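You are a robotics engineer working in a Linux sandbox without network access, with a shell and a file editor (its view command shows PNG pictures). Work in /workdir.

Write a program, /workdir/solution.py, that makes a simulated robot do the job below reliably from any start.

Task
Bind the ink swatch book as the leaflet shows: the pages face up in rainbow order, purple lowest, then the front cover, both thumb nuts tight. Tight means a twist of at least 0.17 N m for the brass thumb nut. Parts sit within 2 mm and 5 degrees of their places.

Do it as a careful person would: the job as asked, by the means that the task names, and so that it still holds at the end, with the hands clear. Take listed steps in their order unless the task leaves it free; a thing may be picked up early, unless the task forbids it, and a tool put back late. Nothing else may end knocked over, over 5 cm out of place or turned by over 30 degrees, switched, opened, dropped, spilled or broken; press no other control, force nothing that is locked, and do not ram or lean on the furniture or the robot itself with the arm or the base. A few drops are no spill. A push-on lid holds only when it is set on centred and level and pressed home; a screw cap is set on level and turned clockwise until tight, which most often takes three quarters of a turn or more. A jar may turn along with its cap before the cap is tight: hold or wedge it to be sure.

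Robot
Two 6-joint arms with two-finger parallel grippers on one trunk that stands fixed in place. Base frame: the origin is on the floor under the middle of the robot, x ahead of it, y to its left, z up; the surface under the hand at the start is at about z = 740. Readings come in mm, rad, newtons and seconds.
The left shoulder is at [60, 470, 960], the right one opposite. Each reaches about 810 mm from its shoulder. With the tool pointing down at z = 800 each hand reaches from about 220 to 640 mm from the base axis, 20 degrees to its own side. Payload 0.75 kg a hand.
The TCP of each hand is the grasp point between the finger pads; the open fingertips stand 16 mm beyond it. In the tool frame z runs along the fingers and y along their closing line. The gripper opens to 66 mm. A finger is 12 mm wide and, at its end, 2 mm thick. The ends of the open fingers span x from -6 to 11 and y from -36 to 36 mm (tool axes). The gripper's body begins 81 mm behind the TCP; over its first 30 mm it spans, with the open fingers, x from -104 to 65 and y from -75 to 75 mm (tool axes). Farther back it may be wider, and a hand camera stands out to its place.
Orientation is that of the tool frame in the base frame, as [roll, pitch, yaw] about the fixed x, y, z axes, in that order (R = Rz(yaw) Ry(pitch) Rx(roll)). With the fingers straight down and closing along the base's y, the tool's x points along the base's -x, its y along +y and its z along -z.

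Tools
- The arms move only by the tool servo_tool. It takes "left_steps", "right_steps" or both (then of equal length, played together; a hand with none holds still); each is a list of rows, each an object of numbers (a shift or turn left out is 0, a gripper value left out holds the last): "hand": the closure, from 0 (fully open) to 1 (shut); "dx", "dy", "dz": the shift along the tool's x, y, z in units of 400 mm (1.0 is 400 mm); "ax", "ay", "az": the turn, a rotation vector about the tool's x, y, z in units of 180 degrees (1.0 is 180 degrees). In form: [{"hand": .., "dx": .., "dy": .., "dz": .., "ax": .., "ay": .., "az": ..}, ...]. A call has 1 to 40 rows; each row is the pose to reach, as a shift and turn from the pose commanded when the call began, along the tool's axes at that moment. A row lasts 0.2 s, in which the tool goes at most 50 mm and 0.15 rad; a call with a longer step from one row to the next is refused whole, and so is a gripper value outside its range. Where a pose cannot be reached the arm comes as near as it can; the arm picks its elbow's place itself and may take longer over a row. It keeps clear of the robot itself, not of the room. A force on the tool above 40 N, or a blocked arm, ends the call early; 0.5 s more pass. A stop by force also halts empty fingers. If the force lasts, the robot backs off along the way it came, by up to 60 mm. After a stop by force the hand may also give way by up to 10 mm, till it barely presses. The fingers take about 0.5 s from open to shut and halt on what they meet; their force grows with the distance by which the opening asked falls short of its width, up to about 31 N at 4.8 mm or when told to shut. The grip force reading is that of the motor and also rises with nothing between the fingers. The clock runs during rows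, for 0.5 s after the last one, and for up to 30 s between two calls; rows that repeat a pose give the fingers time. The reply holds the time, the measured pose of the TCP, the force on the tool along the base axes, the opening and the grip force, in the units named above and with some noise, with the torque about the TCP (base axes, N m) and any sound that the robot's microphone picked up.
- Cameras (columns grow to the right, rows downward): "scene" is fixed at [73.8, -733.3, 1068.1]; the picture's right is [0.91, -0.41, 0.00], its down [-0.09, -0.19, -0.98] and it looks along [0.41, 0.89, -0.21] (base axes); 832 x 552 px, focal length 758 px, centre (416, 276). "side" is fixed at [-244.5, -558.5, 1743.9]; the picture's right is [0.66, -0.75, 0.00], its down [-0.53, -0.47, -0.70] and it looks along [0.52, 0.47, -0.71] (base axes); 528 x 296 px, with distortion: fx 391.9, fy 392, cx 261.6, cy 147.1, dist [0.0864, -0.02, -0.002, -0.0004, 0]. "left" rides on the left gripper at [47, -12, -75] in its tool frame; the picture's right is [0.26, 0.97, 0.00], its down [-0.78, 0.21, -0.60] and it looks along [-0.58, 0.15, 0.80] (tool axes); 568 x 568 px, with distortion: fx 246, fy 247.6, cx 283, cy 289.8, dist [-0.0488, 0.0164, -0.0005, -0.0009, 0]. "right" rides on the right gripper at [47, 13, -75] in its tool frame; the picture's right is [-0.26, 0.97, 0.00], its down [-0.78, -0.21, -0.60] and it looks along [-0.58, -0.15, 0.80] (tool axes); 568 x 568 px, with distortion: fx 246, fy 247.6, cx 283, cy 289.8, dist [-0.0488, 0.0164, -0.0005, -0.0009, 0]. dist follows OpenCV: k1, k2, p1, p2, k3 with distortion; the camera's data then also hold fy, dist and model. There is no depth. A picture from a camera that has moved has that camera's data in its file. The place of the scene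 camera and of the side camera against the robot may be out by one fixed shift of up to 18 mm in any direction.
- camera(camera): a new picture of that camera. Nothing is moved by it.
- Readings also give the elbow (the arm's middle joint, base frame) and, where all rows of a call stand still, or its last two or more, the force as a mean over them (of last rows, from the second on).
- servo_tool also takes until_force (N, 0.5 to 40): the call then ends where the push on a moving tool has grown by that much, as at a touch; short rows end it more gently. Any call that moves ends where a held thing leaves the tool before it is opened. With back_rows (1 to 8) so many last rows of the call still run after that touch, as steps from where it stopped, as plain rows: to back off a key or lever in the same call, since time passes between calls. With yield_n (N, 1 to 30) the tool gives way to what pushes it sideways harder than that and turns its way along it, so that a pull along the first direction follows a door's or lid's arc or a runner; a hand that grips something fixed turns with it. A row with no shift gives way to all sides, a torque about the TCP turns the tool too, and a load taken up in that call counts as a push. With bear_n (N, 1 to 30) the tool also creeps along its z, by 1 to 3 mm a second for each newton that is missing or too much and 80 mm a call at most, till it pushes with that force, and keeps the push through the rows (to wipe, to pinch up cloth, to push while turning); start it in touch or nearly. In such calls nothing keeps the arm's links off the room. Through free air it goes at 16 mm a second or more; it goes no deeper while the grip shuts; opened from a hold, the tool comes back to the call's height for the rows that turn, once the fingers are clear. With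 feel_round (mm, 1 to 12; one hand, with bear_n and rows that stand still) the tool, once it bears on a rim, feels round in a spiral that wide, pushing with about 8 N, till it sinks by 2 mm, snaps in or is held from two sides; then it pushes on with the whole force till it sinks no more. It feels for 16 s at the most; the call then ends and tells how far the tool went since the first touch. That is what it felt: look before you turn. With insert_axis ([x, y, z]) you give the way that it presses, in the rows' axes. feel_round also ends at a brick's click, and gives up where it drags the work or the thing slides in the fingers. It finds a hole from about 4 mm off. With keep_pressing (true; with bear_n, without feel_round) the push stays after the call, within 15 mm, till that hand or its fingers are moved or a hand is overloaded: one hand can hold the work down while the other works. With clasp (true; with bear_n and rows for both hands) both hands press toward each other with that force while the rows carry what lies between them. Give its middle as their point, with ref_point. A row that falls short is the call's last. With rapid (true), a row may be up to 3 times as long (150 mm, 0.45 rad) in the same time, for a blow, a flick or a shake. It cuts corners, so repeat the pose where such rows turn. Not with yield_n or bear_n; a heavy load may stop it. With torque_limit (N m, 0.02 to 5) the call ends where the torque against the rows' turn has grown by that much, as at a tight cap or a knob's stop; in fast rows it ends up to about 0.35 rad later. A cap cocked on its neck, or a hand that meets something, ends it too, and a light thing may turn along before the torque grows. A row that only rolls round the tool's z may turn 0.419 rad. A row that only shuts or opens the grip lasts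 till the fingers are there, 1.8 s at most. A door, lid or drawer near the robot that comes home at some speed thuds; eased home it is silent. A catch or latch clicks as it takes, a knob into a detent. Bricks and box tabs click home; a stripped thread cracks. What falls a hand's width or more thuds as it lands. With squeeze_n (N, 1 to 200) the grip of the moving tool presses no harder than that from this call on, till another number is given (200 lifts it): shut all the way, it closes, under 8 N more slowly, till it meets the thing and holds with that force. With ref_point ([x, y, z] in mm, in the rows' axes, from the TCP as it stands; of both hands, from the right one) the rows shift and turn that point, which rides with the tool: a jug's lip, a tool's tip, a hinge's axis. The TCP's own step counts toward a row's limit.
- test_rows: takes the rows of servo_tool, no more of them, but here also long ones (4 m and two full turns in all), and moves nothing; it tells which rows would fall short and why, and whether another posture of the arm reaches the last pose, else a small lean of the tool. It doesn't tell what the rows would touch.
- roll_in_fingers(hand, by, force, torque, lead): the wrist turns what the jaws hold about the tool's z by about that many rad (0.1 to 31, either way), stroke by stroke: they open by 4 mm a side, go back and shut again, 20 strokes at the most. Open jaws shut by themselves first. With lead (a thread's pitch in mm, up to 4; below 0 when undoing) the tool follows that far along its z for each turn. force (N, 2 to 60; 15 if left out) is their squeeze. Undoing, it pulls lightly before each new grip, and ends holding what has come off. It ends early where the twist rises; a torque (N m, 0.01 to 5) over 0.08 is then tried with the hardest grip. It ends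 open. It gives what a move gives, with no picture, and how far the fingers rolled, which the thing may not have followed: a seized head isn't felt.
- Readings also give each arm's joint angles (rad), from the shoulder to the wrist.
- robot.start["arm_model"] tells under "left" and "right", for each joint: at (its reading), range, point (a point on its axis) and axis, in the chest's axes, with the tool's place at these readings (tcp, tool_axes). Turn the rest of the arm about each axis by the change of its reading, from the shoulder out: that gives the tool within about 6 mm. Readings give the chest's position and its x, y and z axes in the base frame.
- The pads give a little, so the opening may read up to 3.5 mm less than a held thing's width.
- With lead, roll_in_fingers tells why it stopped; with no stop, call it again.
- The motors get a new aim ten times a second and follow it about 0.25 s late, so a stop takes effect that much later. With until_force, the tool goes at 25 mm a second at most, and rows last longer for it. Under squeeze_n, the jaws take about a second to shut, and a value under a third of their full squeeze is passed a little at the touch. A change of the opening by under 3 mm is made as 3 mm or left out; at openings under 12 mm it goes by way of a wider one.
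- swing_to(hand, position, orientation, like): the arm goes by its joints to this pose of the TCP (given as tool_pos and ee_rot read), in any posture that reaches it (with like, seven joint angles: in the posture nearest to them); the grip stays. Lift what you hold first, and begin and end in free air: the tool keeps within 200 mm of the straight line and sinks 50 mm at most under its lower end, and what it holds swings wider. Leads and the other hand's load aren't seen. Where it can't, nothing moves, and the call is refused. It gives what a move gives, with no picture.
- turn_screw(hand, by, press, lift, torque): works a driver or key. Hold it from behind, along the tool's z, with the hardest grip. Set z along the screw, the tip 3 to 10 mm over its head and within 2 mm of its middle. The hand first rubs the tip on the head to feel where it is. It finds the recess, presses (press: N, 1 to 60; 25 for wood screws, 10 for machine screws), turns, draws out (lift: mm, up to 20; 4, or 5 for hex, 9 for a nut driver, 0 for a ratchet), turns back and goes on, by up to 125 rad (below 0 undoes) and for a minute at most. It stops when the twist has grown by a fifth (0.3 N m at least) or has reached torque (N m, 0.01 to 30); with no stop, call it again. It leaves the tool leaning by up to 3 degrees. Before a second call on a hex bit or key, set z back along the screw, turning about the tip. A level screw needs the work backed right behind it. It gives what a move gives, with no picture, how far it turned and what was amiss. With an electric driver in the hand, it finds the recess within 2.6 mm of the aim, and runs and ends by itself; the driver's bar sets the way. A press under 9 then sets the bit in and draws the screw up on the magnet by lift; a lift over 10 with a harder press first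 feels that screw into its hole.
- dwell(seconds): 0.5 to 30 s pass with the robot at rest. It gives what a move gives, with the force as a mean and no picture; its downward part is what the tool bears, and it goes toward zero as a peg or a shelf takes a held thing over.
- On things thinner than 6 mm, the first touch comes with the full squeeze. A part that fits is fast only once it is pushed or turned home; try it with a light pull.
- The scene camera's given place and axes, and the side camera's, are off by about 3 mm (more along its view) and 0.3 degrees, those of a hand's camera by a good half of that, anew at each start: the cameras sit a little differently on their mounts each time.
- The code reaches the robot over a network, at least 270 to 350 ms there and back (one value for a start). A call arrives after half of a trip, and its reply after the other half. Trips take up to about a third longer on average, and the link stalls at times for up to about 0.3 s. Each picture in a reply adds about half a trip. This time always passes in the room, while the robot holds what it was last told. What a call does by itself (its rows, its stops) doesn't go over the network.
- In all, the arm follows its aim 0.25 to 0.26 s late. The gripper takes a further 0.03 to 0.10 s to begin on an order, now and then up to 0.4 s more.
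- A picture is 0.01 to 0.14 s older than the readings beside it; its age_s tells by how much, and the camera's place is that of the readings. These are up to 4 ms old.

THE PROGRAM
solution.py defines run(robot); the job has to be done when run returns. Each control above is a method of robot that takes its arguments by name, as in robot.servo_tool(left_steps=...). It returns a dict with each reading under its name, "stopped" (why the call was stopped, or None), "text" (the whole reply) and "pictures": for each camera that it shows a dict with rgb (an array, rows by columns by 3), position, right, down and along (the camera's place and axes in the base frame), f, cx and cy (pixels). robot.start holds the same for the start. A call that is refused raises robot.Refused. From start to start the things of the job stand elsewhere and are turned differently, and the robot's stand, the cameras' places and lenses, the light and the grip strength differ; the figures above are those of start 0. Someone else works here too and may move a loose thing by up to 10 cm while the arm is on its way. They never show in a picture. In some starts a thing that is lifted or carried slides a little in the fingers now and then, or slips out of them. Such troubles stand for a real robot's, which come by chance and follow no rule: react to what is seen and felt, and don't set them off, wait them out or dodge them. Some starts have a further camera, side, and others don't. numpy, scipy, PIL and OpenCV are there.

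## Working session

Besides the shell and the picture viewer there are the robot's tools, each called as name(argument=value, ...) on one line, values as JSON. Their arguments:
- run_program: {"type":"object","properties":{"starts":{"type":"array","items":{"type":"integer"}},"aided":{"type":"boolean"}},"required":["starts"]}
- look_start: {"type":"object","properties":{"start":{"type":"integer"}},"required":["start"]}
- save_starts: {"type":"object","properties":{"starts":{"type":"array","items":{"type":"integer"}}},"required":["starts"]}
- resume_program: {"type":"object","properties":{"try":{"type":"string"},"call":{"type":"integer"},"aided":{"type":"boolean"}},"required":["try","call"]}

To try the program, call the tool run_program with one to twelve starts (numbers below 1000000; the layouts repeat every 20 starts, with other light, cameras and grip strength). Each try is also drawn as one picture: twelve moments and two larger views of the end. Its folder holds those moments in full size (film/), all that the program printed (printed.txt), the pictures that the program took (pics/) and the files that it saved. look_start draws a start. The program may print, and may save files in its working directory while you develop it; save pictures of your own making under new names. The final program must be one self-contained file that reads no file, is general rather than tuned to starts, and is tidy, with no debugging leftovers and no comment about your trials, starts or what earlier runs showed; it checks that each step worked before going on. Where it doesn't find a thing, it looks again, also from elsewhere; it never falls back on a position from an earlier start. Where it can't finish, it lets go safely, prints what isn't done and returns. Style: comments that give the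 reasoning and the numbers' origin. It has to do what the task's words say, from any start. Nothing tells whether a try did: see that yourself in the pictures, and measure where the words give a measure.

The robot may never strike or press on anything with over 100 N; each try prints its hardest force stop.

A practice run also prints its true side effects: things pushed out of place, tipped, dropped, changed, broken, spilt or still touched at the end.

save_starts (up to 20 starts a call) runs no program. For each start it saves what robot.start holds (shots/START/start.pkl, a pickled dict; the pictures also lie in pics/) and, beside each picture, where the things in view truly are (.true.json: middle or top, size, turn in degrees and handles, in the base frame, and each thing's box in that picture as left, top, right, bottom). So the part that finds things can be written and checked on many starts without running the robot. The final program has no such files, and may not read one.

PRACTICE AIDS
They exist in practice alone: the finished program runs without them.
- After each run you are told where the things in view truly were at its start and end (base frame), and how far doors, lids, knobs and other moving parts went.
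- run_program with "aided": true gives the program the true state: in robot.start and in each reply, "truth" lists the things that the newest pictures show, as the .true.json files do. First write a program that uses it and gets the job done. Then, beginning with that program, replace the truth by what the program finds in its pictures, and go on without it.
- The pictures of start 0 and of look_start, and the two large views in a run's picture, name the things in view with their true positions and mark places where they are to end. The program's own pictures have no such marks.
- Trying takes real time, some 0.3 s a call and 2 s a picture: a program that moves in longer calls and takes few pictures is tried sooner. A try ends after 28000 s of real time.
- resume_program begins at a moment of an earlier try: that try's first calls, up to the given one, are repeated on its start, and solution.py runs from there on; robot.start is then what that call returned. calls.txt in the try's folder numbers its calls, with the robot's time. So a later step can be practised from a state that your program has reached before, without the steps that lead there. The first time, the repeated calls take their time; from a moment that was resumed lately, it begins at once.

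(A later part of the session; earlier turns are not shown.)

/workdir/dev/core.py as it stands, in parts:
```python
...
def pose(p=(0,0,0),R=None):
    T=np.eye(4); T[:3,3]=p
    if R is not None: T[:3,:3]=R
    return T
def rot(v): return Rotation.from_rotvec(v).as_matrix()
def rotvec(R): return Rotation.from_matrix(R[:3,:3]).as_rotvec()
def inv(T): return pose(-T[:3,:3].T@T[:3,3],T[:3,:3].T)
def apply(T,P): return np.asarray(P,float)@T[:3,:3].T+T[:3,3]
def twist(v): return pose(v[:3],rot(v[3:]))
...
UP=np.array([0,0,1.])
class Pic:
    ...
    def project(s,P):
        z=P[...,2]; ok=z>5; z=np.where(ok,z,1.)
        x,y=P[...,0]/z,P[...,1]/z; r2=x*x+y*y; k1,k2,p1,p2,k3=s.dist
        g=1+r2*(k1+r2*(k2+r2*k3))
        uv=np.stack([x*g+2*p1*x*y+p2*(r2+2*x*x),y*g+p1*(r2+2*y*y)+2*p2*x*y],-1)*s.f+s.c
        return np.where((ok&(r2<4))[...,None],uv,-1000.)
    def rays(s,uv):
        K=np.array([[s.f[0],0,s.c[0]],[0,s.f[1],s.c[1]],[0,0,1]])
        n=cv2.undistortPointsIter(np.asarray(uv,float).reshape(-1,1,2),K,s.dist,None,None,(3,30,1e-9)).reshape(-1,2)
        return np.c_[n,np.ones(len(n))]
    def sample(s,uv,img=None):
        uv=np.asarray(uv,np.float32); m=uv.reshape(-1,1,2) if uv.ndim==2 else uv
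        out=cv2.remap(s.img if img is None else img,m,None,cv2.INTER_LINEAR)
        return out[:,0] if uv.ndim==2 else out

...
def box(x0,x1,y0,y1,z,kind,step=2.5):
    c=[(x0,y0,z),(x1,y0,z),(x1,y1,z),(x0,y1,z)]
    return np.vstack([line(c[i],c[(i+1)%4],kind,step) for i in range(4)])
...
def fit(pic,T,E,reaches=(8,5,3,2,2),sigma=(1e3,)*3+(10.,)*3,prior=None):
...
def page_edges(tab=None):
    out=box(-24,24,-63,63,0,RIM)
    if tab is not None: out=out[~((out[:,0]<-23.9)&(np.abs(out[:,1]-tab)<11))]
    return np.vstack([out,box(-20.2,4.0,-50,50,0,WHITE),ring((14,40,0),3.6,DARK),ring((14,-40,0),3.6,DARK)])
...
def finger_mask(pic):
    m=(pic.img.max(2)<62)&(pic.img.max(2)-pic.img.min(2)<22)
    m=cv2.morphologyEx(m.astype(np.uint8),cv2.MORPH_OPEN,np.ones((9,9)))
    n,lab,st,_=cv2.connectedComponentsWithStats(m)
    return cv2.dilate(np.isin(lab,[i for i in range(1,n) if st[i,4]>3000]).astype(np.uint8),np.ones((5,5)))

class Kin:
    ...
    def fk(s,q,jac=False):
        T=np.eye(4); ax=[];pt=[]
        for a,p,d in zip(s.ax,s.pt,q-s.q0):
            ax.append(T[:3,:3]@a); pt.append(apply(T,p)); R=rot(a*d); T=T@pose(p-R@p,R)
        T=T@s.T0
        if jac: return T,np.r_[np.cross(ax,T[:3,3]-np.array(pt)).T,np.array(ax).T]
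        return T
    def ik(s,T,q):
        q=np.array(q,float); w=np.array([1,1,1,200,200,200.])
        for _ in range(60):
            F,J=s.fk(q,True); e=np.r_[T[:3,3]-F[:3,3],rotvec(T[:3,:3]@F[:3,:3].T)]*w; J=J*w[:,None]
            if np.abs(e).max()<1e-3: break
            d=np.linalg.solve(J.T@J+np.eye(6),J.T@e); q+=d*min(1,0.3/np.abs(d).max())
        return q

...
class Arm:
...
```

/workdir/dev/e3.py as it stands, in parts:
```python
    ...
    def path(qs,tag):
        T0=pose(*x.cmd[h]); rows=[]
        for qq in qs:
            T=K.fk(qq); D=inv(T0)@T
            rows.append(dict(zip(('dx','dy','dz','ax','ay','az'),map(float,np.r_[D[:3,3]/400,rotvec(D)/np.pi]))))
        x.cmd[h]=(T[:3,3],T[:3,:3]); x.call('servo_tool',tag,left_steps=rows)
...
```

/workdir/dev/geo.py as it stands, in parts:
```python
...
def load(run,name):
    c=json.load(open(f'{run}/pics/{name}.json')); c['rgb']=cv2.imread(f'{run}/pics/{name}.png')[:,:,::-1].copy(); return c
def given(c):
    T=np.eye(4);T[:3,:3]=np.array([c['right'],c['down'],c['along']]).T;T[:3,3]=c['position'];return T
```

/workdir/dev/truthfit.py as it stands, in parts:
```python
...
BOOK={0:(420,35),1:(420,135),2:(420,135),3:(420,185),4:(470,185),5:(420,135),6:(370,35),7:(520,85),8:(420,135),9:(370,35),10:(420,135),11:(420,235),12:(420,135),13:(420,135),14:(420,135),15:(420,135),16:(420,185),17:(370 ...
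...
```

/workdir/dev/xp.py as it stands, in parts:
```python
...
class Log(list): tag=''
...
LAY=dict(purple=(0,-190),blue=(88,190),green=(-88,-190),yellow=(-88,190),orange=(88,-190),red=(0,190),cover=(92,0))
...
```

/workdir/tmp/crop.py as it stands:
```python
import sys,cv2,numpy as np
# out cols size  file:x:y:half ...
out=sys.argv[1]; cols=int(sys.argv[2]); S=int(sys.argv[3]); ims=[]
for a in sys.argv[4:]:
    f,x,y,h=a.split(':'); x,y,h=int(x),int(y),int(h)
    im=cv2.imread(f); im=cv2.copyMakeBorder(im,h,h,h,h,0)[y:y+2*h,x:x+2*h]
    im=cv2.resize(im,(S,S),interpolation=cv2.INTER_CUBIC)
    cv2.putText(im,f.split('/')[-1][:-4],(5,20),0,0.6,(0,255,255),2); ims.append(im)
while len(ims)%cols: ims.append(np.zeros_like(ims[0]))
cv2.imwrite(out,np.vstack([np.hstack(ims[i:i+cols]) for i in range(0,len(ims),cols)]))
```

```bash
cd /workdir; P=runs/007_start1/pics; python3 tmp/crop.py tmp/a.png 5 380 $P/018_left.png:285:235:95 $P/024_left.png:285:235:95 $P/043_left.png:285:235:95 $P/065_left.png:285:235:95 $P/070_left.png:285:235:95 $P/075_left.png:285:235:95 $P/089_left.png:285:205:95 $P/102_left.png:285:235:95 $P/107_left.png:285:235:95 $P/127_left.png:285:235:95 $P/031_scene.png:375:335:50 $P/066_scene.png:375:335:50 $P/076_scene.png:375:335:50 $P/128_scene.png:375:335:50 $P/137_scene.png:375:335:50
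```

```text
(no output)
```

View /workdir/tmp/a.png

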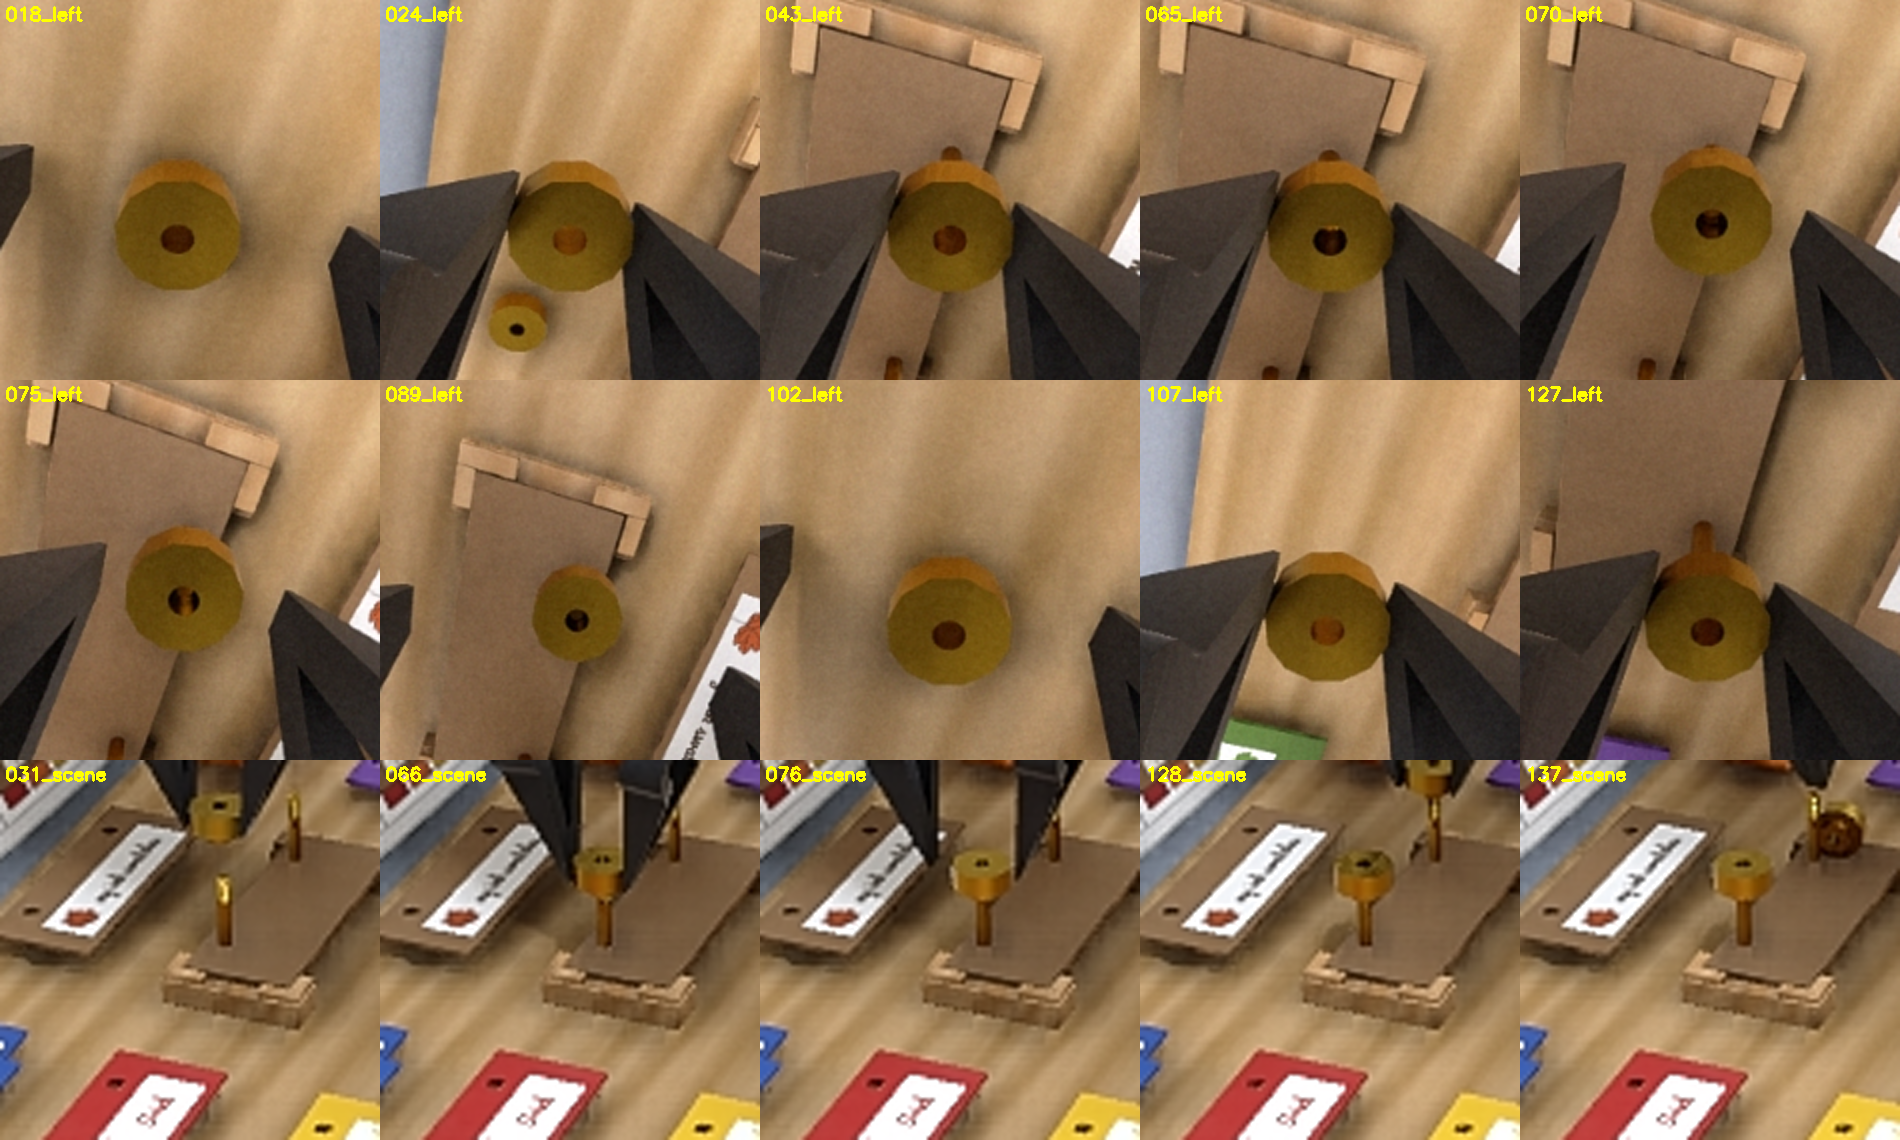

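```bash
cd /workdir; cat > tmp/an6.py <<'E'
import sys; sys.path.insert(0,'dev')
exec(open('dev/core.py').read()); exec(open('dev/xp.py').read())
from scipy.optimize import least_squares
st=pickle.load(open('shots/1/start.pkl','rb'))
class Rb: start=st
A=Arm(Rb,'left',Log()); K=A.kin; print(K.range, K.ax, K.pt)
obs=[]
for r in('005','007'):
    for l in pickle.load(open(f'runs/{r}_start1/log.pkl','rb')):
        if 'loc' in l: obs.append((l['q'],l['loc']@inv(A.mount),r))
sv=pickle.load(open('tmp/survey1.pkl','rb')); print(type(sv),len(sv))
for c,T in sv:
    p=Pic(c); m=np.linalg.norm(p.given[:3,3]-st['left_tool_pos'])
    rd=pose(-A.offset)@p.given@inv(A.nominal); q=K.ik(rd,A.q)
    obs.append((q,pose((420,135,0))@inv(T)@inv(A.mount),'sv'))
def grav(q):
    T,J=K.fk(q,True); return J[2]/500
def model(x,q):
    return pose(x[6:9],rot(x[9:12]))@K.fk(q+x[:6]+x[12:18]*grav(q))@twist(x[18:24])
def res(x,sig):
    out=[]
    for q,T,_ in obs:
        F=model(x,q); out.append(np.r_[(F-T)[:3,3]/.3,rotvec(F[:3,:3]@T[:3,:3].T)/.003])
    o=np.concatenate(out); return np.r_[o/np.sqrt(1+(o/3)**2),x/sig]
for nm,sig in(('offs',np.r_[[.1]*6,[1e-3]*3,[1e-6]*3,[1e-6]*6,[1e-3]*3,[1e-6]*3]),('+base',np.r_[[.1]*6,[10]*3,[.02]*3,[1e-6]*6,[1e-3]*3,[1e-6]*3]),('+flex',np.r_[[.1]*6,[10]*3,[.02]*3,[.05]*6,[1e-3]*3,[1e-6]*3]),('+tool',np.r_[[.1]*6,[10]*3,[.02]*3,[.05]*6,[10]*3,[.05]*3])):
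    o=least_squares(res,np.zeros(24),args=(sig,),x_scale=sig); x=o.x
    E=np.array([np.r_[(model(x,q)-T)[:3,3],np.degrees(rotvec(model(x,q)[:3,:3]@T[:3,:3].T))] for q,T,_ in obs])
    print(nm,np.degrees(x[:6]),x[6:9],np.degrees(x[9:12]),np.degrees(x[12:18]),x[18:21],np.degrees(x[21:]),'\n   med',np.median(np.abs(E),0))
for (q,T,r),e in zip(obs,E): print(r,q,(T-K.fk(q))[:3,3],e)
E
python3 tmp/an6.py
```

```text
left mount [ 0.54 -0.4  -1.17] 0.8225806451612904
[[-3.05  3.05]
 [-1.82  1.22]
 [ 0.03  3.11]
 [-3.05  3.05]
 [-1.83  2.2 ]
 [-3.05  3.05]] [[ 0.    0.   -1.  ]
 [ 0.76  0.65  0.  ]
 [ 0.76  0.65  0.  ]
 [-0.64  0.75 -0.15]
 [ 0.76  0.65 -0.  ]
 [ 0.01 -0.01  1.  ]] [[  59.81  469.92  911.9 ]
 [  59.81  469.92  959.9 ]
 [ 107.53  414.14 1256.8 ]
 [ 236.09  263.89 1286.6 ]
 [ 300.42  188.82 1301.5 ]
 [ 299.72  189.62 1196.7 ]]
<class 'list'> 18
offs [ 2.33  0.19  0.15 -5.27 -1.49  1.74] [-0. -0.  0.] [ 0. -0.  0.] [-0. -0. -0. -0.  0. -0.] [-0.  0. -0.] [-0. -0. -0.] 
   med [0.3  0.31 0.22 0.05 0.05 0.05]
+base [ 1.47  0.27 -0.09 -4.8  -1.34  0.65] [-0.53  0.22 -3.08] [ 0.3  -0.27  0.01] [-0.  0.  0. -0. -0. -0.] [-0.  0. -0.] [-0. -0. -0.] 
   med [0.12 0.16 0.1  0.03 0.03 0.03]
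+flex [ 1.44  0.47 -0.12 -4.79 -1.39  0.64] [-0.39  0.03 -2.49] [ 0.28 -0.3  -0.01] [ 0.    0.1  -0.   -0.37 -0.6  -0.  ] [-0.  0. -0.] [-0. -0. -0.] 
   med [0.13 0.15 0.11 0.03 0.02 0.03]
+tool [ 1.53  0.26 -0.03 -4.79 -1.27  0.52] [-0.91  1.34 -4.22] [ 0.34 -0.23  0.06] [ 0.   -0.02  0.23  0.04 -0.12 -0.  ] [-0.49  0.18 -1.05] [-0.06 -0.05 -0.13] 
   med [0.09 0.12 0.11 0.03 0.02 0.03]
005 [ 0.64  0.39  1.56  0.    1.19 -0.93] [-9.86 -2.97 -2.89] [11.47 -1.85  1.83  0.42  1.07 -1.78]
005 [ 0.33  0.44  1.84  0.09  0.93 -1.29] [-2.65 -2.4  -0.97] [ 2.96  0.11 -0.68 -0.09  0.08 -0.4 ]
005 [ 0.71  0.63  1.42  0.08  1.09 -0.85] [-0.17 -5.22 -2.82] [ 0.13 -0.04  0.11 -0.02  0.03 -0.03]
005 [ 0.71  0.65  1.43  0.09  1.08 -0.87] [-0.08 -5.02 -3.05] [ 0.01  0.09  0.01 -0.   -0.02 -0.03]
005 [ 0.71  0.66  1.43  0.1   1.08 -0.87] [-0.31 -4.96 -3.29] [ 0.18  0.06  0.2  -0.02 -0.01 -0.03]
005 [ 0.42  0.21  2.23  0.11  0.74 -1.18] [ 0.37 -2.3  -1.68] [-0.02 -0.14  0.12  0.04 -0.09  0.02]
005 [ 0.72  0.62  1.44  0.07  1.08 -0.8 ] [ 0.01 -5.42 -2.47] [ 0.1   0.05 -0.12 -0.02 -0.02 -0.03]
005 [ 0.71  0.64  1.44  0.1   1.07 -0.86] [-0.23 -5.03 -3.1 ] [ 0.13  0.05  0.09  0.02 -0.02 -0.02]
005 [ 0.71  0.65  1.44  0.1   1.08 -0.86] [-0.13 -5.04 -3.3 ] [ 0.01  0.15  0.19  0.02 -0.03 -0.01]
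005 [ 0.28  0.62  1.5   0.08  1.07 -1.28] [ 0.37 -2.59 -1.28] [-0.11 -0.05 -0.16 -0.05 -0.04  0.05]
005 [ 0.73  0.59  1.49  0.04  0.99 -0.81] [-0.6  -6.5  -1.58] [ 0.23  0.17 -0.25 -0.05 -0.02 -0.06]
005 [ 0.72  0.63  1.48  0.04  1.01 -0.82] [-0.18 -5.87 -2.14] [ 0.02 -0.13  0.08  0.01 -0.01 -0.02]
005 [ 0.72  0.63  1.47  0.05  1.01 -0.83] [-0.19 -5.99 -2.11] [-0.01  0.1  -0.08 -0.04 -0.01 -0.06]
007 [ 0.68  0.49  1.61  0.09  1.06 -0.88] [ 0.51 -4.42 -2.53] [ 0.03 -0.13 -0.07 -0.03 -0.03 -0.01]
007 [ 0.78  0.42  1.89  0.11  0.85 -0.81] [-0.18 -5.14 -2.79] [-0.    0.18  0.02  0.05  0.01 -0.02]
007 [ 0.78  0.42  1.89  0.11  0.85 -0.81] [-0.18 -5.11 -2.77] [ 0.    0.15 -0.    0.05 -0.01 -0.01]
007 [ 0.63  0.57  1.47  0.07  1.13 -0.9 ] [ 0.51 -4.39 -2.59] [ 0.1  -0.02  0.11 -0.03  0.01 -0.  ]
007 [ 0.63  0.59  1.51  0.1   1.06 -0.94] [ 0.21 -4.42 -2.66] [-0.08 -0.01 -0.04 -0.03 -0.05 -0.03]
007 [ 0.63  0.6   1.5   0.1   1.06 -0.94] [ 0.08 -4.29 -2.57] [ 0.01 -0.13 -0.16 -0.03 -0.05 -0.01]
007 [ 0.63  0.61  1.48  0.09  1.07 -0.91] [ 0.26 -4.34 -2.69] [-0.07 -0.06 -0.05 -0.01 -0.01 -0.02]
007 [ 0.63  0.62  1.47  0.09  1.09 -0.88] [ 0.38 -4.51 -2.8 ] [-0.06  0.14  0.11 -0.01  0.01 -0.03]
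007 [ 0.62  0.62  1.46  0.09  1.1  -0.2 ] [ 0.63 -4.02 -3.  ] [-0.06 -0.06  0.28  0.04  0.03  0.05]
007 [ 0.62  0.62  1.46  0.09  1.1  -0.2 ] [ 0.56 -4.05 -2.9 ] [ 0.01 -0.04  0.18  0.02  0.    0.04]
007 [ 0.9   0.57  1.61  0.09  0.96 -0.67] [-0.54 -6.12 -3.34] [-0.09  0.19  0.02  0.05  0.02 -0.04]
007 [ 0.9   0.57  1.61  0.09  0.96 -0.67] [-0.5  -6.12 -3.39] [-0.13  0.19  0.07  0.07  0.02 -0.03]
007 [ 0.75  0.76  1.15  0.08  1.26 -0.79] [ 0.01 -5.27 -3.06] [ 0.08 -0.07 -0.18 -0.04  0.03 -0.06]
007 [ 0.75  0.78  1.17  0.09  1.21 -0.82] [-0.37 -5.12 -3.23] [ 0.18 -0.18 -0.14  0.03  0.07 -0.04]
007 [ 0.75  0.78  1.17  0.09  1.21 -0.82] [-0.31 -5.08 -3.48] [ 0.09 -0.18  0.07  0.02  0.12 -0.01]
007 [0.74 0.78 1.17 0.1  1.22 0.58] [ 0.14 -4.98 -3.53] [-0.    0.38  0.04 -0.03  0.02  0.04]
007 [0.74 0.78 1.17 0.1  1.22 0.58] [ 0.09 -5.19 -3.68] [ 0.05  0.59  0.2  -0.08  0.14 -0.01]
sv [ 0.75  0.49  1.23 -0.    1.42 -0.82] [ 1.53 -6.12 -1.15] [-0.2   0.3  -0.23 -0.12 -0.   -0.06]
sv [ 0.49  0.16  2.24  0.01  0.75 -1.09] [ 1.49 -3.45 -0.68] [-0.1  -0.25 -0.01  0.02 -0.08  0.04]
sv [ 0.38  0.36  1.93  0.01  0.84 -1.2 ] [ 0.99 -3.98 -0.55] [-0.11 -0.02  0.06  0.02 -0.01  0.03]
sv [ 0.31  0.58  1.54  0.01  1.01 -1.26] [ 0.48 -3.97 -0.5 ] [ 0.25  0.05  0.15 -0.02 -0.01  0.04]
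sv [ 0.75  0.62  1.42  0.    1.09 -0.83] [ 0.3  -6.19 -1.73] [ 0.09 -0.   -0.   -0.01  0.   -0.04]
sv [ 0.59  0.81  1.09  0.16  1.15 -1.04] [-1.14 -5.02 -2.89] [-0.17 -0.15 -0.44 -0.05  0.02  0.01]
sv [ 0.85  0.83  1.06  0.35  0.95 -0.89] [-4.76 -6.29 -6.04] [-0.2  -0.12  0.11  0.06 -0.03  0.06]
sv [ 1.02  0.76  1.23  0.16  0.97 -0.63] [-3.2  -6.68 -4.46] [-0.2  -0.31  0.18  0.18  0.01  0.05]
sv [ 0.64  0.56  1.64  0.4   0.8  -1.19] [-4.34 -4.56 -5.17] [ 0.26  0.18  0.18  0.03 -0.    0.01]
sv [ 0.88  0.48  1.72 -0.    0.95 -0.68] [ 0.51 -6.76 -2.39] [-0.14  0.07  0.35  0.04  0.05 -0.02]
sv [ 0.89  0.48  1.72 -0.    0.96  0.36] [ 0.87 -5.83 -1.91] [-0.06 -0.4  -0.16  0.05 -0.08  0.09]
sv [ 0.89  0.48  1.72 -0.    0.96  1.41] [ 0.59 -5.23 -1.98] [ 0.06 -0.51 -0.06  0.01 -0.02  0.11]
sv [0.84 0.48 1.63 0.   1.02 2.23] [ 0.4  -5.47 -1.65] [-0.06  0.02 -0.18  0.05 -0.04  0.1 ]
sv [0.75 0.61 1.4  0.   1.12 2.14] [ 0.28 -5.11 -1.18] [ 0.03 -0.02 -0.5   0.09 -0.09  0.11]
sv [ 0.75  0.61  1.4  -0.    1.12  0.75] [ 0.85 -5.41 -1.57] [ 0.02 -0.11 -0.06  0.   -0.09  0.07]
sv [ 0.75  0.61  1.4  -0.    1.12 -0.29] [ 0.74 -5.98 -1.56] [ 0.02 -0.07 -0.07  0.02 -0.02  0.01]
sv [ 0.75  0.61  1.4   0.    1.12 -1.87] [ 0.23 -5.96 -1.83] [-0.24 -0.08  0.1  -0.04  0.05  0.05]
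sv [ 0.75  0.63  1.41  0.    1.09 -0.83] [ 0.27 -6.47 -1.63] [ 0.03  0.21 -0.1  -0.01  0.   -0.04]
```

```bash
cd /workdir; python3 -c "import cv2,scipy,numpy;print(cv2.__version__,scipy.__version__,numpy.__version__)"; cat > dev/det.py <<'E'
LABEL=np.array([(-20.2,-50,0),(4.0,-50,0),(4.0,50,0),(-20.2,50,0)])
MARGIN=np.array([(14,v,0) for v in(-28,-14,0,14,28)]+[(u,v,0) for u in(-14,-4,6) for v in(-56.5,56.5)],float)
def corners(contour):
    P=cv2.convexHull(contour)[:,0].astype(float); area=cv2.contourArea(P.astype(np.float32))
    while len(P)>4:
        a,b=np.roll(P,1,0)-P,np.roll(P,-1,0)-P
        P=np.delete(P,np.argmin(np.abs(a[:,0]*b[:,1]-a[:,1]*b[:,0])),0)
    if len(P)==4 and cv2.contourArea(P.astype(np.float32))>0.85*area: return P
def on_plane(pic,C,uv,z):
    d=pic.rays(uv)@C[:3,:3].T
    return C[:3,3]+d*((z-C[2,3])/np.minimum(d[:,2],-1e-3))[:,None]
def flat(p,yaw): return pose(p,rot(UP*yaw))
def label_guesses(pic,C,level):
    lo=pic.img.min(2); out=[]
    for t in range(60,250,15):
        cs,h=cv2.findContours((lo>t).astype(np.uint8),cv2.RETR_CCOMP,cv2.CHAIN_APPROX_SIMPLE)
        for c,k in zip(cs,h[0] if len(cs) else ()):
            if k[3]>=0 or not 100<cv2.contourArea(c)<60000: continue
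            uv=corners(c)
            if uv is None: continue
            P=on_plane(pic,C,uv,level); s=np.roll(P,-1,0)-P; a,b=(s[0]-s[2])/2,(s[1]-s[3])/2
            if np.linalg.norm(a)>np.linalg.norm(b): a,b=b,a
            la,lb=np.linalg.norm(a),np.linalg.norm(b)
            if not(14<la<36 and 70<lb<150 and 2.8<lb/la<6.2): continue
            mid=C[:3,3]+(P.mean(0)-C[:3,3])*100/lb
            for sg in(1,-1):
                T=flat(mid,np.arctan2(-sg*b[0],sg*b[1]))@pose((8.1,0,0))
                col=pic.sample(pic.project(apply(inv(C)@T,MARGIN))); spread=np.median(np.abs(col-np.median(col[5:],0)).max(1)[:5])
                if spread<35 and np.median(col.min(1))<t: out.append((spread+abs(lb/la-4.13)*10,T,uv))
    return sorted(out,key=lambda o:o[0])
def page_colour(pic,T):
    uv=pic.project(apply(T,MARGIN)); ok=pic.sample(uv,pic.free)>0.99
    w=pic.project(apply(T,[(u,v,0) for u in(-17,-8,1) for v in range(-46,47,4)])); w=pic.sample(w)
    white=np.median(w[w.min(1)>=np.percentile(w.min(1),70)],0)
    return np.median(pic.sample(uv)[ok],0)/white
def find_pages(pic,C,level=763):
    found=[]; tried=[]
    for _,T,uv in label_guesses(pic,C,level):
        mid=apply(T,(-8,0,0)); px=pic.project(apply(inv(C),mid))
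        if any(np.linalg.norm(px-pic.project(apply(F,(-8,0,0))))<8 for F,_ in found) or sum(np.linalg.norm(px-p)<5 and x@T[:3,0]>0 for p,x in tried)>1: continue
        tried.append((px,T[:3,0]))
        F,i=fit(pic,inv(C)@T,page_edges(),(7,5,3,2,2),(1e3,)*3+(.15,.15,1))
        if i['inl'].sum()>0.7*i['seen'].sum() and i['seen'].sum()>120: found.append((F,i))
    return found
E
cat > tmp/t_det.py <<'E'
import sys,time; sys.path.insert(0,'dev')
exec(open('dev/core.py').read()); exec(open('dev/xp.py').read()); exec(open('dev/det.py').read())
from truthfit import BOOK
cols={n:[] for n in LAY}; t0=time.time(); nv=nf=0
for s in range(20):
    st=pickle.load(open(f'shots/{s}/start.pkl','rb'))
    for h in('left','right'):
        p=Pic(st['pictures'][h]); p.free=1-finger_mask(p).astype(np.float32); out=[]
        got={}
        for F,i in find_pages(p,p.given):
            W=p.given@F; d={n:np.linalg.norm(W[:2,3]-np.add(BOOK[s],LAY[n])) for n in LAY}; n=min(d,key=d.get)
            got[n]=F
            out.append(f"{n}:{d[n]:.0f}/z{W[2,3]:.0f}/y{np.degrees(np.arctan2(W[1,0],W[0,0])):.0f}/t{np.degrees(np.arccos(W[2,2])):.0f}/{i['inl'].sum()/i['seen'].sum():.2f}"); cols[n].append(page_colour(p,F))
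        miss=[]
        if got:
            n=list(got)[0]; B=got[n]@pose((-LAY[n][0],-LAY[n][1],0))
            for m in LAY:
                uv=p.project(apply(B@pose((*LAY[m],0)),box(-21,5,-51,51,0,0)[:,:3]))
                if (p.sample(uv,p.free)>.99).all():
                    nv+=1
                    if m not in got: miss.append(m)
        print(s,h,' '.join(out),'MISS' if miss else '',miss or '')
print(time.time()-t0,nv)
for n in LAY:
    c=np.array(cols[n]); print(n,len(c),c.mean(0),c.min(0),c.max(0))
pickle.dump(cols,open('tmp/cols.pkl','wb'))
E
python3 tmp/t_det.py
```

```text
4.12.0 1.16.1 2.3.5
0 left green:12/z767/y-2/t2/0.96 purple:13/z766/y-2/t1/0.94 cover:12/z766/y-1/t2/0.89 cover:161/z745/y-20/t3/0.74 yellow:3/z763/y-2/t2/0.96 red:4/z758/y-2/t0/0.92 cover:390/z714/y-19/t7/0.88 blue:388/z682/y-9/t12/0.84  
0 right purple:9/z761/y1/t2/0.99 cover:9/z756/y1/t2/0.90 orange:8/z762/y0/t2/0.98 cover:10/z756/y1/t2/0.91  
1 left green:30/z772/y0/t6/0.93 purple:30/z764/y0/t5/0.94 blue:33/z742/y0/t5/0.96 cover:34/z754/y0/t6/0.95 red:32/z748/y0/t6/0.94 yellow:32/z756/y0/t6/0.96 cover:405/z776/y-25/t10/0.85 cover:390/z750/y-24/t10/0.81 cover:116/z713/y-17/t11/0.82  
1 right green:19/z761/y-3/t4/0.97 purple:23/z762/y-3/t4/0.95 orange:402/z677/y-15/t10/0.82 orange:28/z762/y-3/t3/1.00 orange:81/z808/y-2/t31/0.79 orange:423/z700/y-14/t12/0.86  
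2 left blue:28/z758/y4/t6/0.96 red:29/z764/y4/t7/0.98 cover:15/z769/y4/t5/0.88 yellow:31/z770/y4/t5/1.00 blue:320/z720/y-10/t3/0.92 blue:303/z695/y-10/t2/0.75 MISS ['green']
2 right green:13/z760/y-1/t5/0.96 purple:14/z757/y-1/t3/0.94 orange:15/z753/y-1/t3/1.00 orange:70/z799/y-2/t28/0.79 orange:403/z797/y-20/t14/0.81 orange:391/z640/y-19/t3/0.86 cover:515/z774/y-33/t20/0.81 cover:381/z685/y-19/t3/0.81 orange:400/z658/y165/t7/0.84 blue:723/z424/y170/t11/0.73  
3 left green:35/z751/y0/t6/0.88 cover:194/z760/y-20/t7/0.81 cover:33/z778/y-0/t5/0.91 yellow:32/z779/y0/t5/0.96 cover:422/z702/y-26/t5/0.80 cover:449/z708/y163/t11/0.84  
3 right green:10/z767/y-1/t2/0.93 purple:8/z768/y-1/t2/0.97 orange:78/z819/y-7/t31/0.80 orange:6/z767/y-1/t2/0.97 orange:394/z692/y-20/t9/0.85 orange:408/z720/y-21/t10/0.85  
4 left cover:6/z766/y2/t1/0.94 green:8/z766/y2/t0/0.98 blue:9/z765/y2/t0/0.99 cover:168/z753/y-22/t1/0.77 yellow:6/z763/y2/t1/0.97 blue:439/z724/y-13/t15/0.87 blue:452/z678/y-23/t11/0.77 MISS ['red']
4 right green:9/z767/y4/t5/0.88 orange:416/z681/y-13/t11/0.86  
5 left blue:4/z765/y-0/t0/0.96 orange:4/z763/y-0/t1/0.95 yellow:5/z761/y0/t1/0.99 red:4/z764/y-0/t1/0.97 cover:192/z747/y-17/t7/0.74 cover:426/z687/y155/t2/0.74 blue:398/z686/y-5/t14/0.82 cover:383/z699/y-22/t2/0.81  
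5 right green:13/z779/y-3/t13/0.71 purple:16/z767/y-2/t3/0.95 cover:506/z702/y-27/t9/0.78 orange:18/z770/y-3/t4/0.94  
6 left red:10/z754/y1/t3/0.95 cover:157/z735/y-18/t5/0.74 orange:8/z762/y1/t4/0.94 yellow:11/z758/y1/t3/0.98 blue:371/z676/y-6/t12/0.84 purple:2/z759/y1/t2/0.97  
6 right purple:10/z770/y-3/t2/0.94 orange:4/z771/y-3/t3/0.96 orange:644/z802/y-6/t5/0.71  
7 left cover:10/z770/y-1/t4/0.84 red:12/z767/y-0/t2/0.94 green:6/z776/y0/t1/0.95 blue:11/z763/y-0/t1/0.85 cover:187/z757/y-21/t10/0.79 MISS ['yellow']
7 right green:9/z761/y4/t2/0.96 orange:18/z769/y3/t3/1.00 purple:13/z767/y4/t2/0.96 cover:412/z749/y-9/t15/0.76 cover:444/z765/y-22/t14/0.83 orange:499/z760/y-13/t19/0.87 orange:480/z735/y-13/t18/0.84  
8 left green:14/z771/y-1/t1/0.92 cover:16/z762/y-2/t2/0.89 purple:16/z766/y-1/t1/0.94 yellow:11/z762/y-1/t4/0.95 blue:13/z754/y-1/t1/0.90  
8 right orange:470/z697/y-14/t10/0.88 green:9/z760/y1/t2/0.96 purple:11/z762/y1/t1/0.96 orange:454/z672/y-14/t10/0.82 orange:13/z764/y2/t2/1.00  
9 left orange:46/z768/y-5/t5/0.96 red:16/z759/y-5/t5/0.96 cover:32/z759/y-5/t4/0.91 cover:153/z723/y-16/t14/0.76 cover:409/z812/y-18/t13/0.86 blue:21/z754/y-5/t5/0.94 yellow:12/z764/y-5/t5/0.98 cover:367/z798/y-27/t11/0.73 cover:370/z663/y-28/t2/0.85 cover:373/z659/y167/t13/0.84  
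9 right green:5/z768/y-1/t5/0.85 purple:6/z766/y-0/t1/0.95 orange:7/z764/y-0/t2/0.99  
10 left green:22/z775/y2/t4/0.97 purple:19/z773/y2/t4/0.94 cover:172/z718/y-6/t9/0.77 cover:24/z760/y2/t4/0.93 red:28/z749/y2/t4/0.94 yellow:30/z754/y2/t5/1.00 blue:447/z612/y4/t15/0.89 cover:399/z783/y-15/t11/0.83 blue:42/z771/y3/t8/0.98 orange:553/z715/y-6/t26/0.73 cover:404/z803/y166/t5/0.76  
10 right green:9/z764/y-3/t1/0.93 purple:5/z765/y-3/t3/0.94 orange:5/z769/y-4/t1/0.99 cover:565/z639/y-24/t14/0.80 blue:691/z566/y-17/t20/0.76  
11 left yellow:10/z768/y-2/t2/1.00 red:9/z770/y-2/t1/0.95 blue:6/z774/y-2/t1/0.96 cover:345/z720/y-21/t8/0.78 purple:5/z758/y-2/t2/0.96 cover:357/z748/y-22/t10/0.89  
11 right green:11/z760/y0/t2/0.97 purple:11/z760/y-0/t2/0.97 orange:417/z736/y-10/t16/0.85 orange:12/z759/y0/t2/0.98 orange:387/z717/y-13/t12/0.74 orange:412/z745/y-20/t14/0.87 orange:399/z718/y-20/t13/0.84  
12 left purple:14/z762/y-4/t3/0.94 green:18/z763/y-4/t3/0.82 cover:2/z769/y-4/t3/0.88 yellow:20/z773/y-4/t2/0.95 blue:13/z780/y-6/t2/0.97  
12 right purple:10/z769/y2/t1/0.97 orange:395/z722/y-15/t12/0.85 orange:413/z747/y-14/t13/0.88 green:7/z767/y2/t4/0.96  
13 left blue:8/z772/y-3/t1/0.95 red:10/z769/y-3/t1/0.95 yellow:14/z765/y-2/t1/0.98 blue:323/z725/y-8/t9/0.78 cover:135/z774/y-21/t10/0.82 cover:365/z736/y-22/t10/0.88  
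13 right green:22/z776/y-4/t6/0.84 blue:441/z641/y179/t13/0.71 orange:21/z756/y-2/t3/0.96 cover:467/z603/y167/t6/0.80 orange:488/z763/y-13/t15/0.86 purple:4/z721/y-3/t15/0.71  
14 left red:21/z755/y1/t4/0.94 purple:18/z777/y1/t3/0.97 yellow:22/z756/y1/t4/0.96 blue:43/z803/y3/t13/0.96 cover:326/z702/y-13/t4/0.86 cover:341/z728/y-12/t6/0.89  
14 right purple:15/z758/y-1/t2/0.97 green:12/z758/y-1/t1/0.96 orange:434/z692/y-10/t9/0.85 orange:439/z667/y-21/t9/0.84 orange:99/z813/y5/t30/0.83 orange:458/z691/y-19/t9/0.87 orange:17/z758/y-1/t2/0.99 orange:391/z685/y-19/t4/0.75 orange:422/z822/y-10/t18/0.76  
15 left green:19/z761/y2/t4/0.80 purple:22/z762/y2/t4/0.92 cover:20/z763/y2/t3/0.85 yellow:14/z770/y2/t3/0.95 cover:144/z738/y-17/t6/0.83 red:17/z768/y1/t2/0.91  
15 right purple:16/z763/y3/t5/0.96 green:19/z766/y3/t7/0.78 orange:430/z697/y173/t6/0.83 orange:435/z670/y-7/t8/0.84  
16 left green:4/z765/y-1/t1/0.95 purple:4/z768/y-1/t1/0.96 cover:7/z766/y-1/t0/0.95 cover:184/z745/y-22/t4/0.83 cover:396/z678/y-27/t3/0.80 yellow:8/z761/y-1/t0/0.98 cover:426/z681/y161/t5/0.86 cover:443/z658/y-13/t11/0.86  
16 right green:8/z758/y2/t1/0.95 orange:77/z815/y-2/t34/0.85 orange:437/z813/y-20/t16/0.82 purple:7/z758/y2/t1/1.00 orange:6/z758/y2/t2/1.00 cover:421/z821/y-18/t14/0.75  
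17 left purple:8/z757/y-1/t2/0.98 cover:11/z766/y-1/t3/0.93 yellow:13/z759/y-1/t3/0.98 red:13/z765/y-1/t3/0.96 cover:300/z751/y-21/t8/0.72  
17 right purple:6/z761/y1/t1/0.95 cover:437/z777/y-22/t12/0.78 orange:395/z818/y-14/t10/0.84 orange:104/z813/y2/t17/0.77 green:8/z761/y1/t3/0.92 orange:437/z779/y-25/t14/0.83 orange:382/z791/y-13/t9/0.76 orange:4/z761/y1/t1/1.00 orange:457/z803/y-24/t12/0.87 cover:219/z647/y-13/t8/0.78 orange:383/z654/y-15/t2/0.85  
18 left green:6/z765/y3/t3/0.97 cover:17/z760/y3/t2/0.89 blue:24/z762/y2/t3/0.97 yellow:19/z765/y3/t3/0.99 cover:381/z697/y-23/t10/0.79 blue:379/z692/y-9/t12/0.84 cover:154/z738/y-18/t4/0.82 cover:420/z710/y-18/t13/0.86  
18 right orange:12/z755/y1/t11/0.88 orange:499/z707/y-14/t16/0.84 orange:485/z680/y-12/t16/0.86 MISS ['purple', 'green']
19 left cover:24/z782/y-0/t4/0.83 green:27/z767/y1/t5/0.96 blue:24/z785/y0/t4/0.94 cover:226/z775/y-17/t8/0.82 red:20/z784/y-0/t3/0.97 MISS ['yellow']
19 right green:5/z762/y-1/t1/0.91 purple:6/z764/y-1/t1/0.97 cover:503/z695/y-8/t15/0.86 orange:8/z763/y-1/t0/1.00 cover:484/z670/y-8/t14/0.87  
8.904484033584595 119
purple 29 [0.48 0.31 0.61] [0.42 0.27 0.57] [0.6  0.43 0.75]
blue 27 [0.51 0.57 0.61] [0.22 0.35 0.27] [0.95 0.89 0.71]
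green 29 [0.42 0.53 0.27] [0.37 0.47 0.22] [0.58 0.7  0.35]
yellow 18 [0.94 0.78 0.24] [0.89 0.71 0.19] [0.98 0.85 0.33]
orange 62 [0.76 0.54 0.41] [0.32 0.24 0.14] [0.99 0.93 0.91]
red 14 [0.73 0.25 0.23] [0.68 0.21 0.19] [0.82 0.29 0.27]
cover 67 [0.67 0.53 0.43] [0.25 0.25 0.25] [0.95 0.85 0.82]
```

```bash
cd /workdir; python3 - <<'E'
s=open('dev/det.py').read()
s=s.replace('''def page_colour(pic,T):
    uv=pic.project(apply(T,MARGIN)); ok=pic.sample(uv,pic.free)>0.99
    w=pic.project(apply(T,[(u,v,0) for u in(-17,-8,1) for v in range(-46,47,4)])); w=pic.sample(w)
    white=np.median(w[w.min(1)>=np.percentile(w.min(1),70)],0)
    return np.median(pic.sample(uv)[ok],0)/white
''','''def colours(pic,T,P):
    uv=pic.project(apply(T,P)); return pic.sample(uv)[pic.sample(uv,pic.free)>0.99]
def label_white(pic,T):
    w=colours(pic,T,[(u,v,0) for u in(-17,-8,1) for v in range(-46,47,4)])
    return np.median(w[w.min(1)>=np.percentile(w.min(1),70)],0)
def page_colour(pic,T): return np.median(colours(pic,T,MARGIN),0)/label_white(pic,T)
def paper(pic,T): return np.mean((colours(pic,T,box(-36,36,-75,75,0,0,6)[:,:3])/label_white(pic,T)).min(1)>0.85)
''')
s=s.replace("and i['seen'].sum()>120:","and i['seen'].sum()>120 and paper(pic,F)<0.25:")
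open('dev/det.py','w').write(s)
s=open('tmp/t_det.py').read()
s=s.replace('''            out.append(f"{n}''','''            if d[n]<50: cols[n].append(page_colour(p,F))
            if d[n]>50 or paper(p,F)>0.05: out.append(f"{paper(p,F):.2f} {n}''').replace("; cols[n].append(page_colour(p,F))\n","\n").replace("        print(s,h,","        if out or miss: print(s,h,")
open('tmp/t_det.py','w').write(s)
E
python3 tmp/t_det.py
```

```text
10 right 0.22 blue:691/z566/y-17/t20/0.76  
17 right 0.05 cover:299/z500/y168/t3/0.73  
10.877609729766846 111
purple 29 [0.48 0.31 0.61] [0.42 0.27 0.57] [0.6  0.43 0.75]
blue 14 [0.25 0.38 0.65] [0.22 0.35 0.62] [0.32 0.42 0.7 ]
green 29 [0.42 0.53 0.27] [0.37 0.47 0.22] [0.58 0.7  0.35]
yellow 18 [0.94 0.78 0.24] [0.89 0.71 0.19] [0.98 0.85 0.33]
orange 20 [0.89 0.5  0.19] [0.81 0.45 0.14] [0.98 0.55 0.21]
red 14 [0.73 0.25 0.23] [0.68 0.21 0.19] [0.82 0.29 0.27]
cover 17 [0.61 0.48 0.34] [0.57 0.44 0.3 ] [0.66 0.51 0.38]
```

```bash
cd /workdir; cat > tmp/reach.py <<'E'
import numpy as np,sys
sys.path.insert(0,'dev')
from truthfit import BOOK,LAY
D=596
def shift(h,x,y,z=772):
    sy=470 if h=='L' else -470; dx=x-60
    if dx>D: return 999
    return max(0,abs(y-sy)-np.sqrt(D*D-dx*dx-20**2))
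for b in sorted(set(BOOK.values())):
    print(b,[k for k in BOOK if BOOK[k]==b],'book L %.0f R %.0f'%(shift('L',*b),shift('R',*b)),'| posts',[round(min(np.hypot(b[0]+14-60,b[1]+s*40-sy) for sy in(470,-470))) for s in(1,-1)])
    print('    ','  '.join(f"{n} L{shift('L',b[0]+p[0],b[1]+p[1]):.0f}/R{shift('R',b[0]+p[0],b[1]+p[1]):.0f}" for n,p in LAY.items()))
E
python3 tmp/reach.py; python3 - <<'E'
import pickle
for s in range(20):
    r=pickle.load(open(f'/workdir/shots/{s}/start.pkl','rb')); print(s,r['left_tool_pos'],r['right_tool_pos'],r['chest position'],list(r['pictures']))
E
```

```text
(370, 35) [6, 9, 17] book L 0 R 0 | posts [511, 567]
     purple L116/R0  blue L0/R252  green L72/R0  yellow L0/R142  orange L182/R0  red L0/R186  cover L0/R65
(420, 35) [0] book L 0 R 30 | posts [544, 597]
     purple L150/R0  blue L0/R302  green L95/R0  yellow L0/R165  orange L232/R0  red L0/R220  cover L47/R117
(420, 135) [1, 2, 5, 8, 10, 12, 13, 14, 15] book L 0 R 130 | posts [476, 530]
     purple L50/R0  blue L0/R402  green L0/R0  yellow L0/R265  orange L132/R22  red L0/R320  cover L0/R217
(420, 185) [3, 16] book L 0 R 180 | posts [447, 495]
     purple L0/R0  blue L0/R452  green L0/R0  yellow L0/R315  orange L82/R72  red L0/R370  cover L0/R267
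(420, 235) [11] book L 0 R 230 | posts [422, 464]
     purple L0/R40  blue L0/R502  green L0/R0  yellow L0/R365  orange L32/R122  red L0/R420  cover L0/R317
(470, 35) [19] book L 3 R 73 | posts [579, 629]
     purple L193/R0  blue L0/R368  green L124/R0  yellow L0/R194  orange L298/R0  red L0/R263  cover L114/R184
(470, 185) [4] book L 0 R 223 | posts [490, 534]
     purple L43/R33  blue L0/R518  green L0/R0  yellow L0/R344  orange L148/R138  red L0/R413  cover L0/R334
(520, 85) [7] book L 7 R 177 | posts [586, 637]
     purple L197/R0  blue L0/R512  green L110/R0  yellow L0/R280  orange L342/R132  red L0/R367  cover L161/R331
(520, 135) [18] book L 0 R 227 | posts [558, 604]
     purple L147/R37  blue L0/R562  green L60/R0  yellow L0/R330  orange L292/R182  red L0/R417  cover L111/R381
0 [349.2, 59.1, 1023.8] [420.6, -284.0, 1022.0] [-0.0, -0.2, 960.0] ['scene', 'right', 'left', 'side']
1 [299.1, 190.6, 1102.0] [343.3, -87.1, 1003.8] [0.0, -0.1, 959.9] ['scene', 'right', 'left', 'side']
2 [431.7, 237.2, 996.3] [340.7, -95.3, 1032.8] [0.0, 0.0, 960.1] ['scene', 'right', 'left', 'side']
3 [306.2, 178.2, 1080.8] [351.1, -46.9, 1014.7] [0.0, 0.0, 960.2] ['scene', 'right', 'left', 'side']
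4 [357.0, 218.2, 1019.9] [337.7, -104.9, 1017.5] [0.1, -0.1, 960.0] ['scene', 'right', 'left', 'side']
5 [392.2, 248.0, 1031.6] [338.0, -105.9, 1025.9] [-0.1, -0.0, 959.9] ['scene', 'right', 'left', 'side']
6 [340.5, 97.5, 990.3] [423.2, -341.3, 1039.1] [0.1, 0.0, 960.0] ['scene', 'right', 'left', 'side']
7 [327.9, 133.0, 1012.2] [393.6, -139.4, 969.8] [0.1, -0.0, 960.0] ['scene', 'right', 'left', 'side']
8 [313.2, 165.4, 1039.7] [341.2, -93.1, 1034.7] [0.1, 0.2, 960.0] ['scene', 'right', 'left', 'side']
9 [339.8, 99.1, 1047.3] [300.6, -188.1, 1081.9] [0.0, -0.0, 959.8] ['scene', 'right', 'left', 'side']
10 [316.2, 160.4, 1076.2] [341.2, -92.8, 1029.4] [0.1, 0.1, 960.0] ['scene', 'right', 'left', 'side']
11 [370.3, 316.0, 1002.7] [353.8, -6.6, 968.0] [-0.4, -0.0, 960.1] ['scene', 'right', 'left', 'side']
12 [314.0, 164.6, 1047.7] [394.7, -137.2, 970.8] [-0.2, -0.2, 959.9] ['scene', 'right', 'left', 'side']
13 [408.8, 243.5, 996.1] [265.8, -115.2, 1087.8] [-0.0, -0.1, 960.0] ['scene', 'right', 'left', 'side']
14 [372.5, 189.8, 1017.3] [341.5, -94.6, 1028.8] [0.2, -0.1, 960.1] ['scene', 'right', 'left', 'side']
15 [319.0, 155.0, 1070.2] [326.0, -138.9, 1048.6] [-0.1, 0.0, 960.0] ['scene', 'right', 'left', 'side']
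16 [303.5, 182.2, 1083.4] [282.5, -64.1, 1059.9] [0.0, 0.1, 960.0] ['scene', 'right', 'left', 'side']
17 [349.4, 56.2, 969.1] [313.2, -165.0, 1095.4] [0.1, -0.0, 960.0] ['scene', 'right', 'left', 'side']
18 [369.0, 197.2, 1010.0] [330.1, -127.5, 1012.0] [-0.1, 0.0, 960.1] ['scene', 'right', 'left', 'side']
19 [276.1, 88.5, 1063.0] [387.8, -227.0, 1017.8] [-0.1, -0.1, 960.0] ['scene', 'right', 'left', 'side']
```

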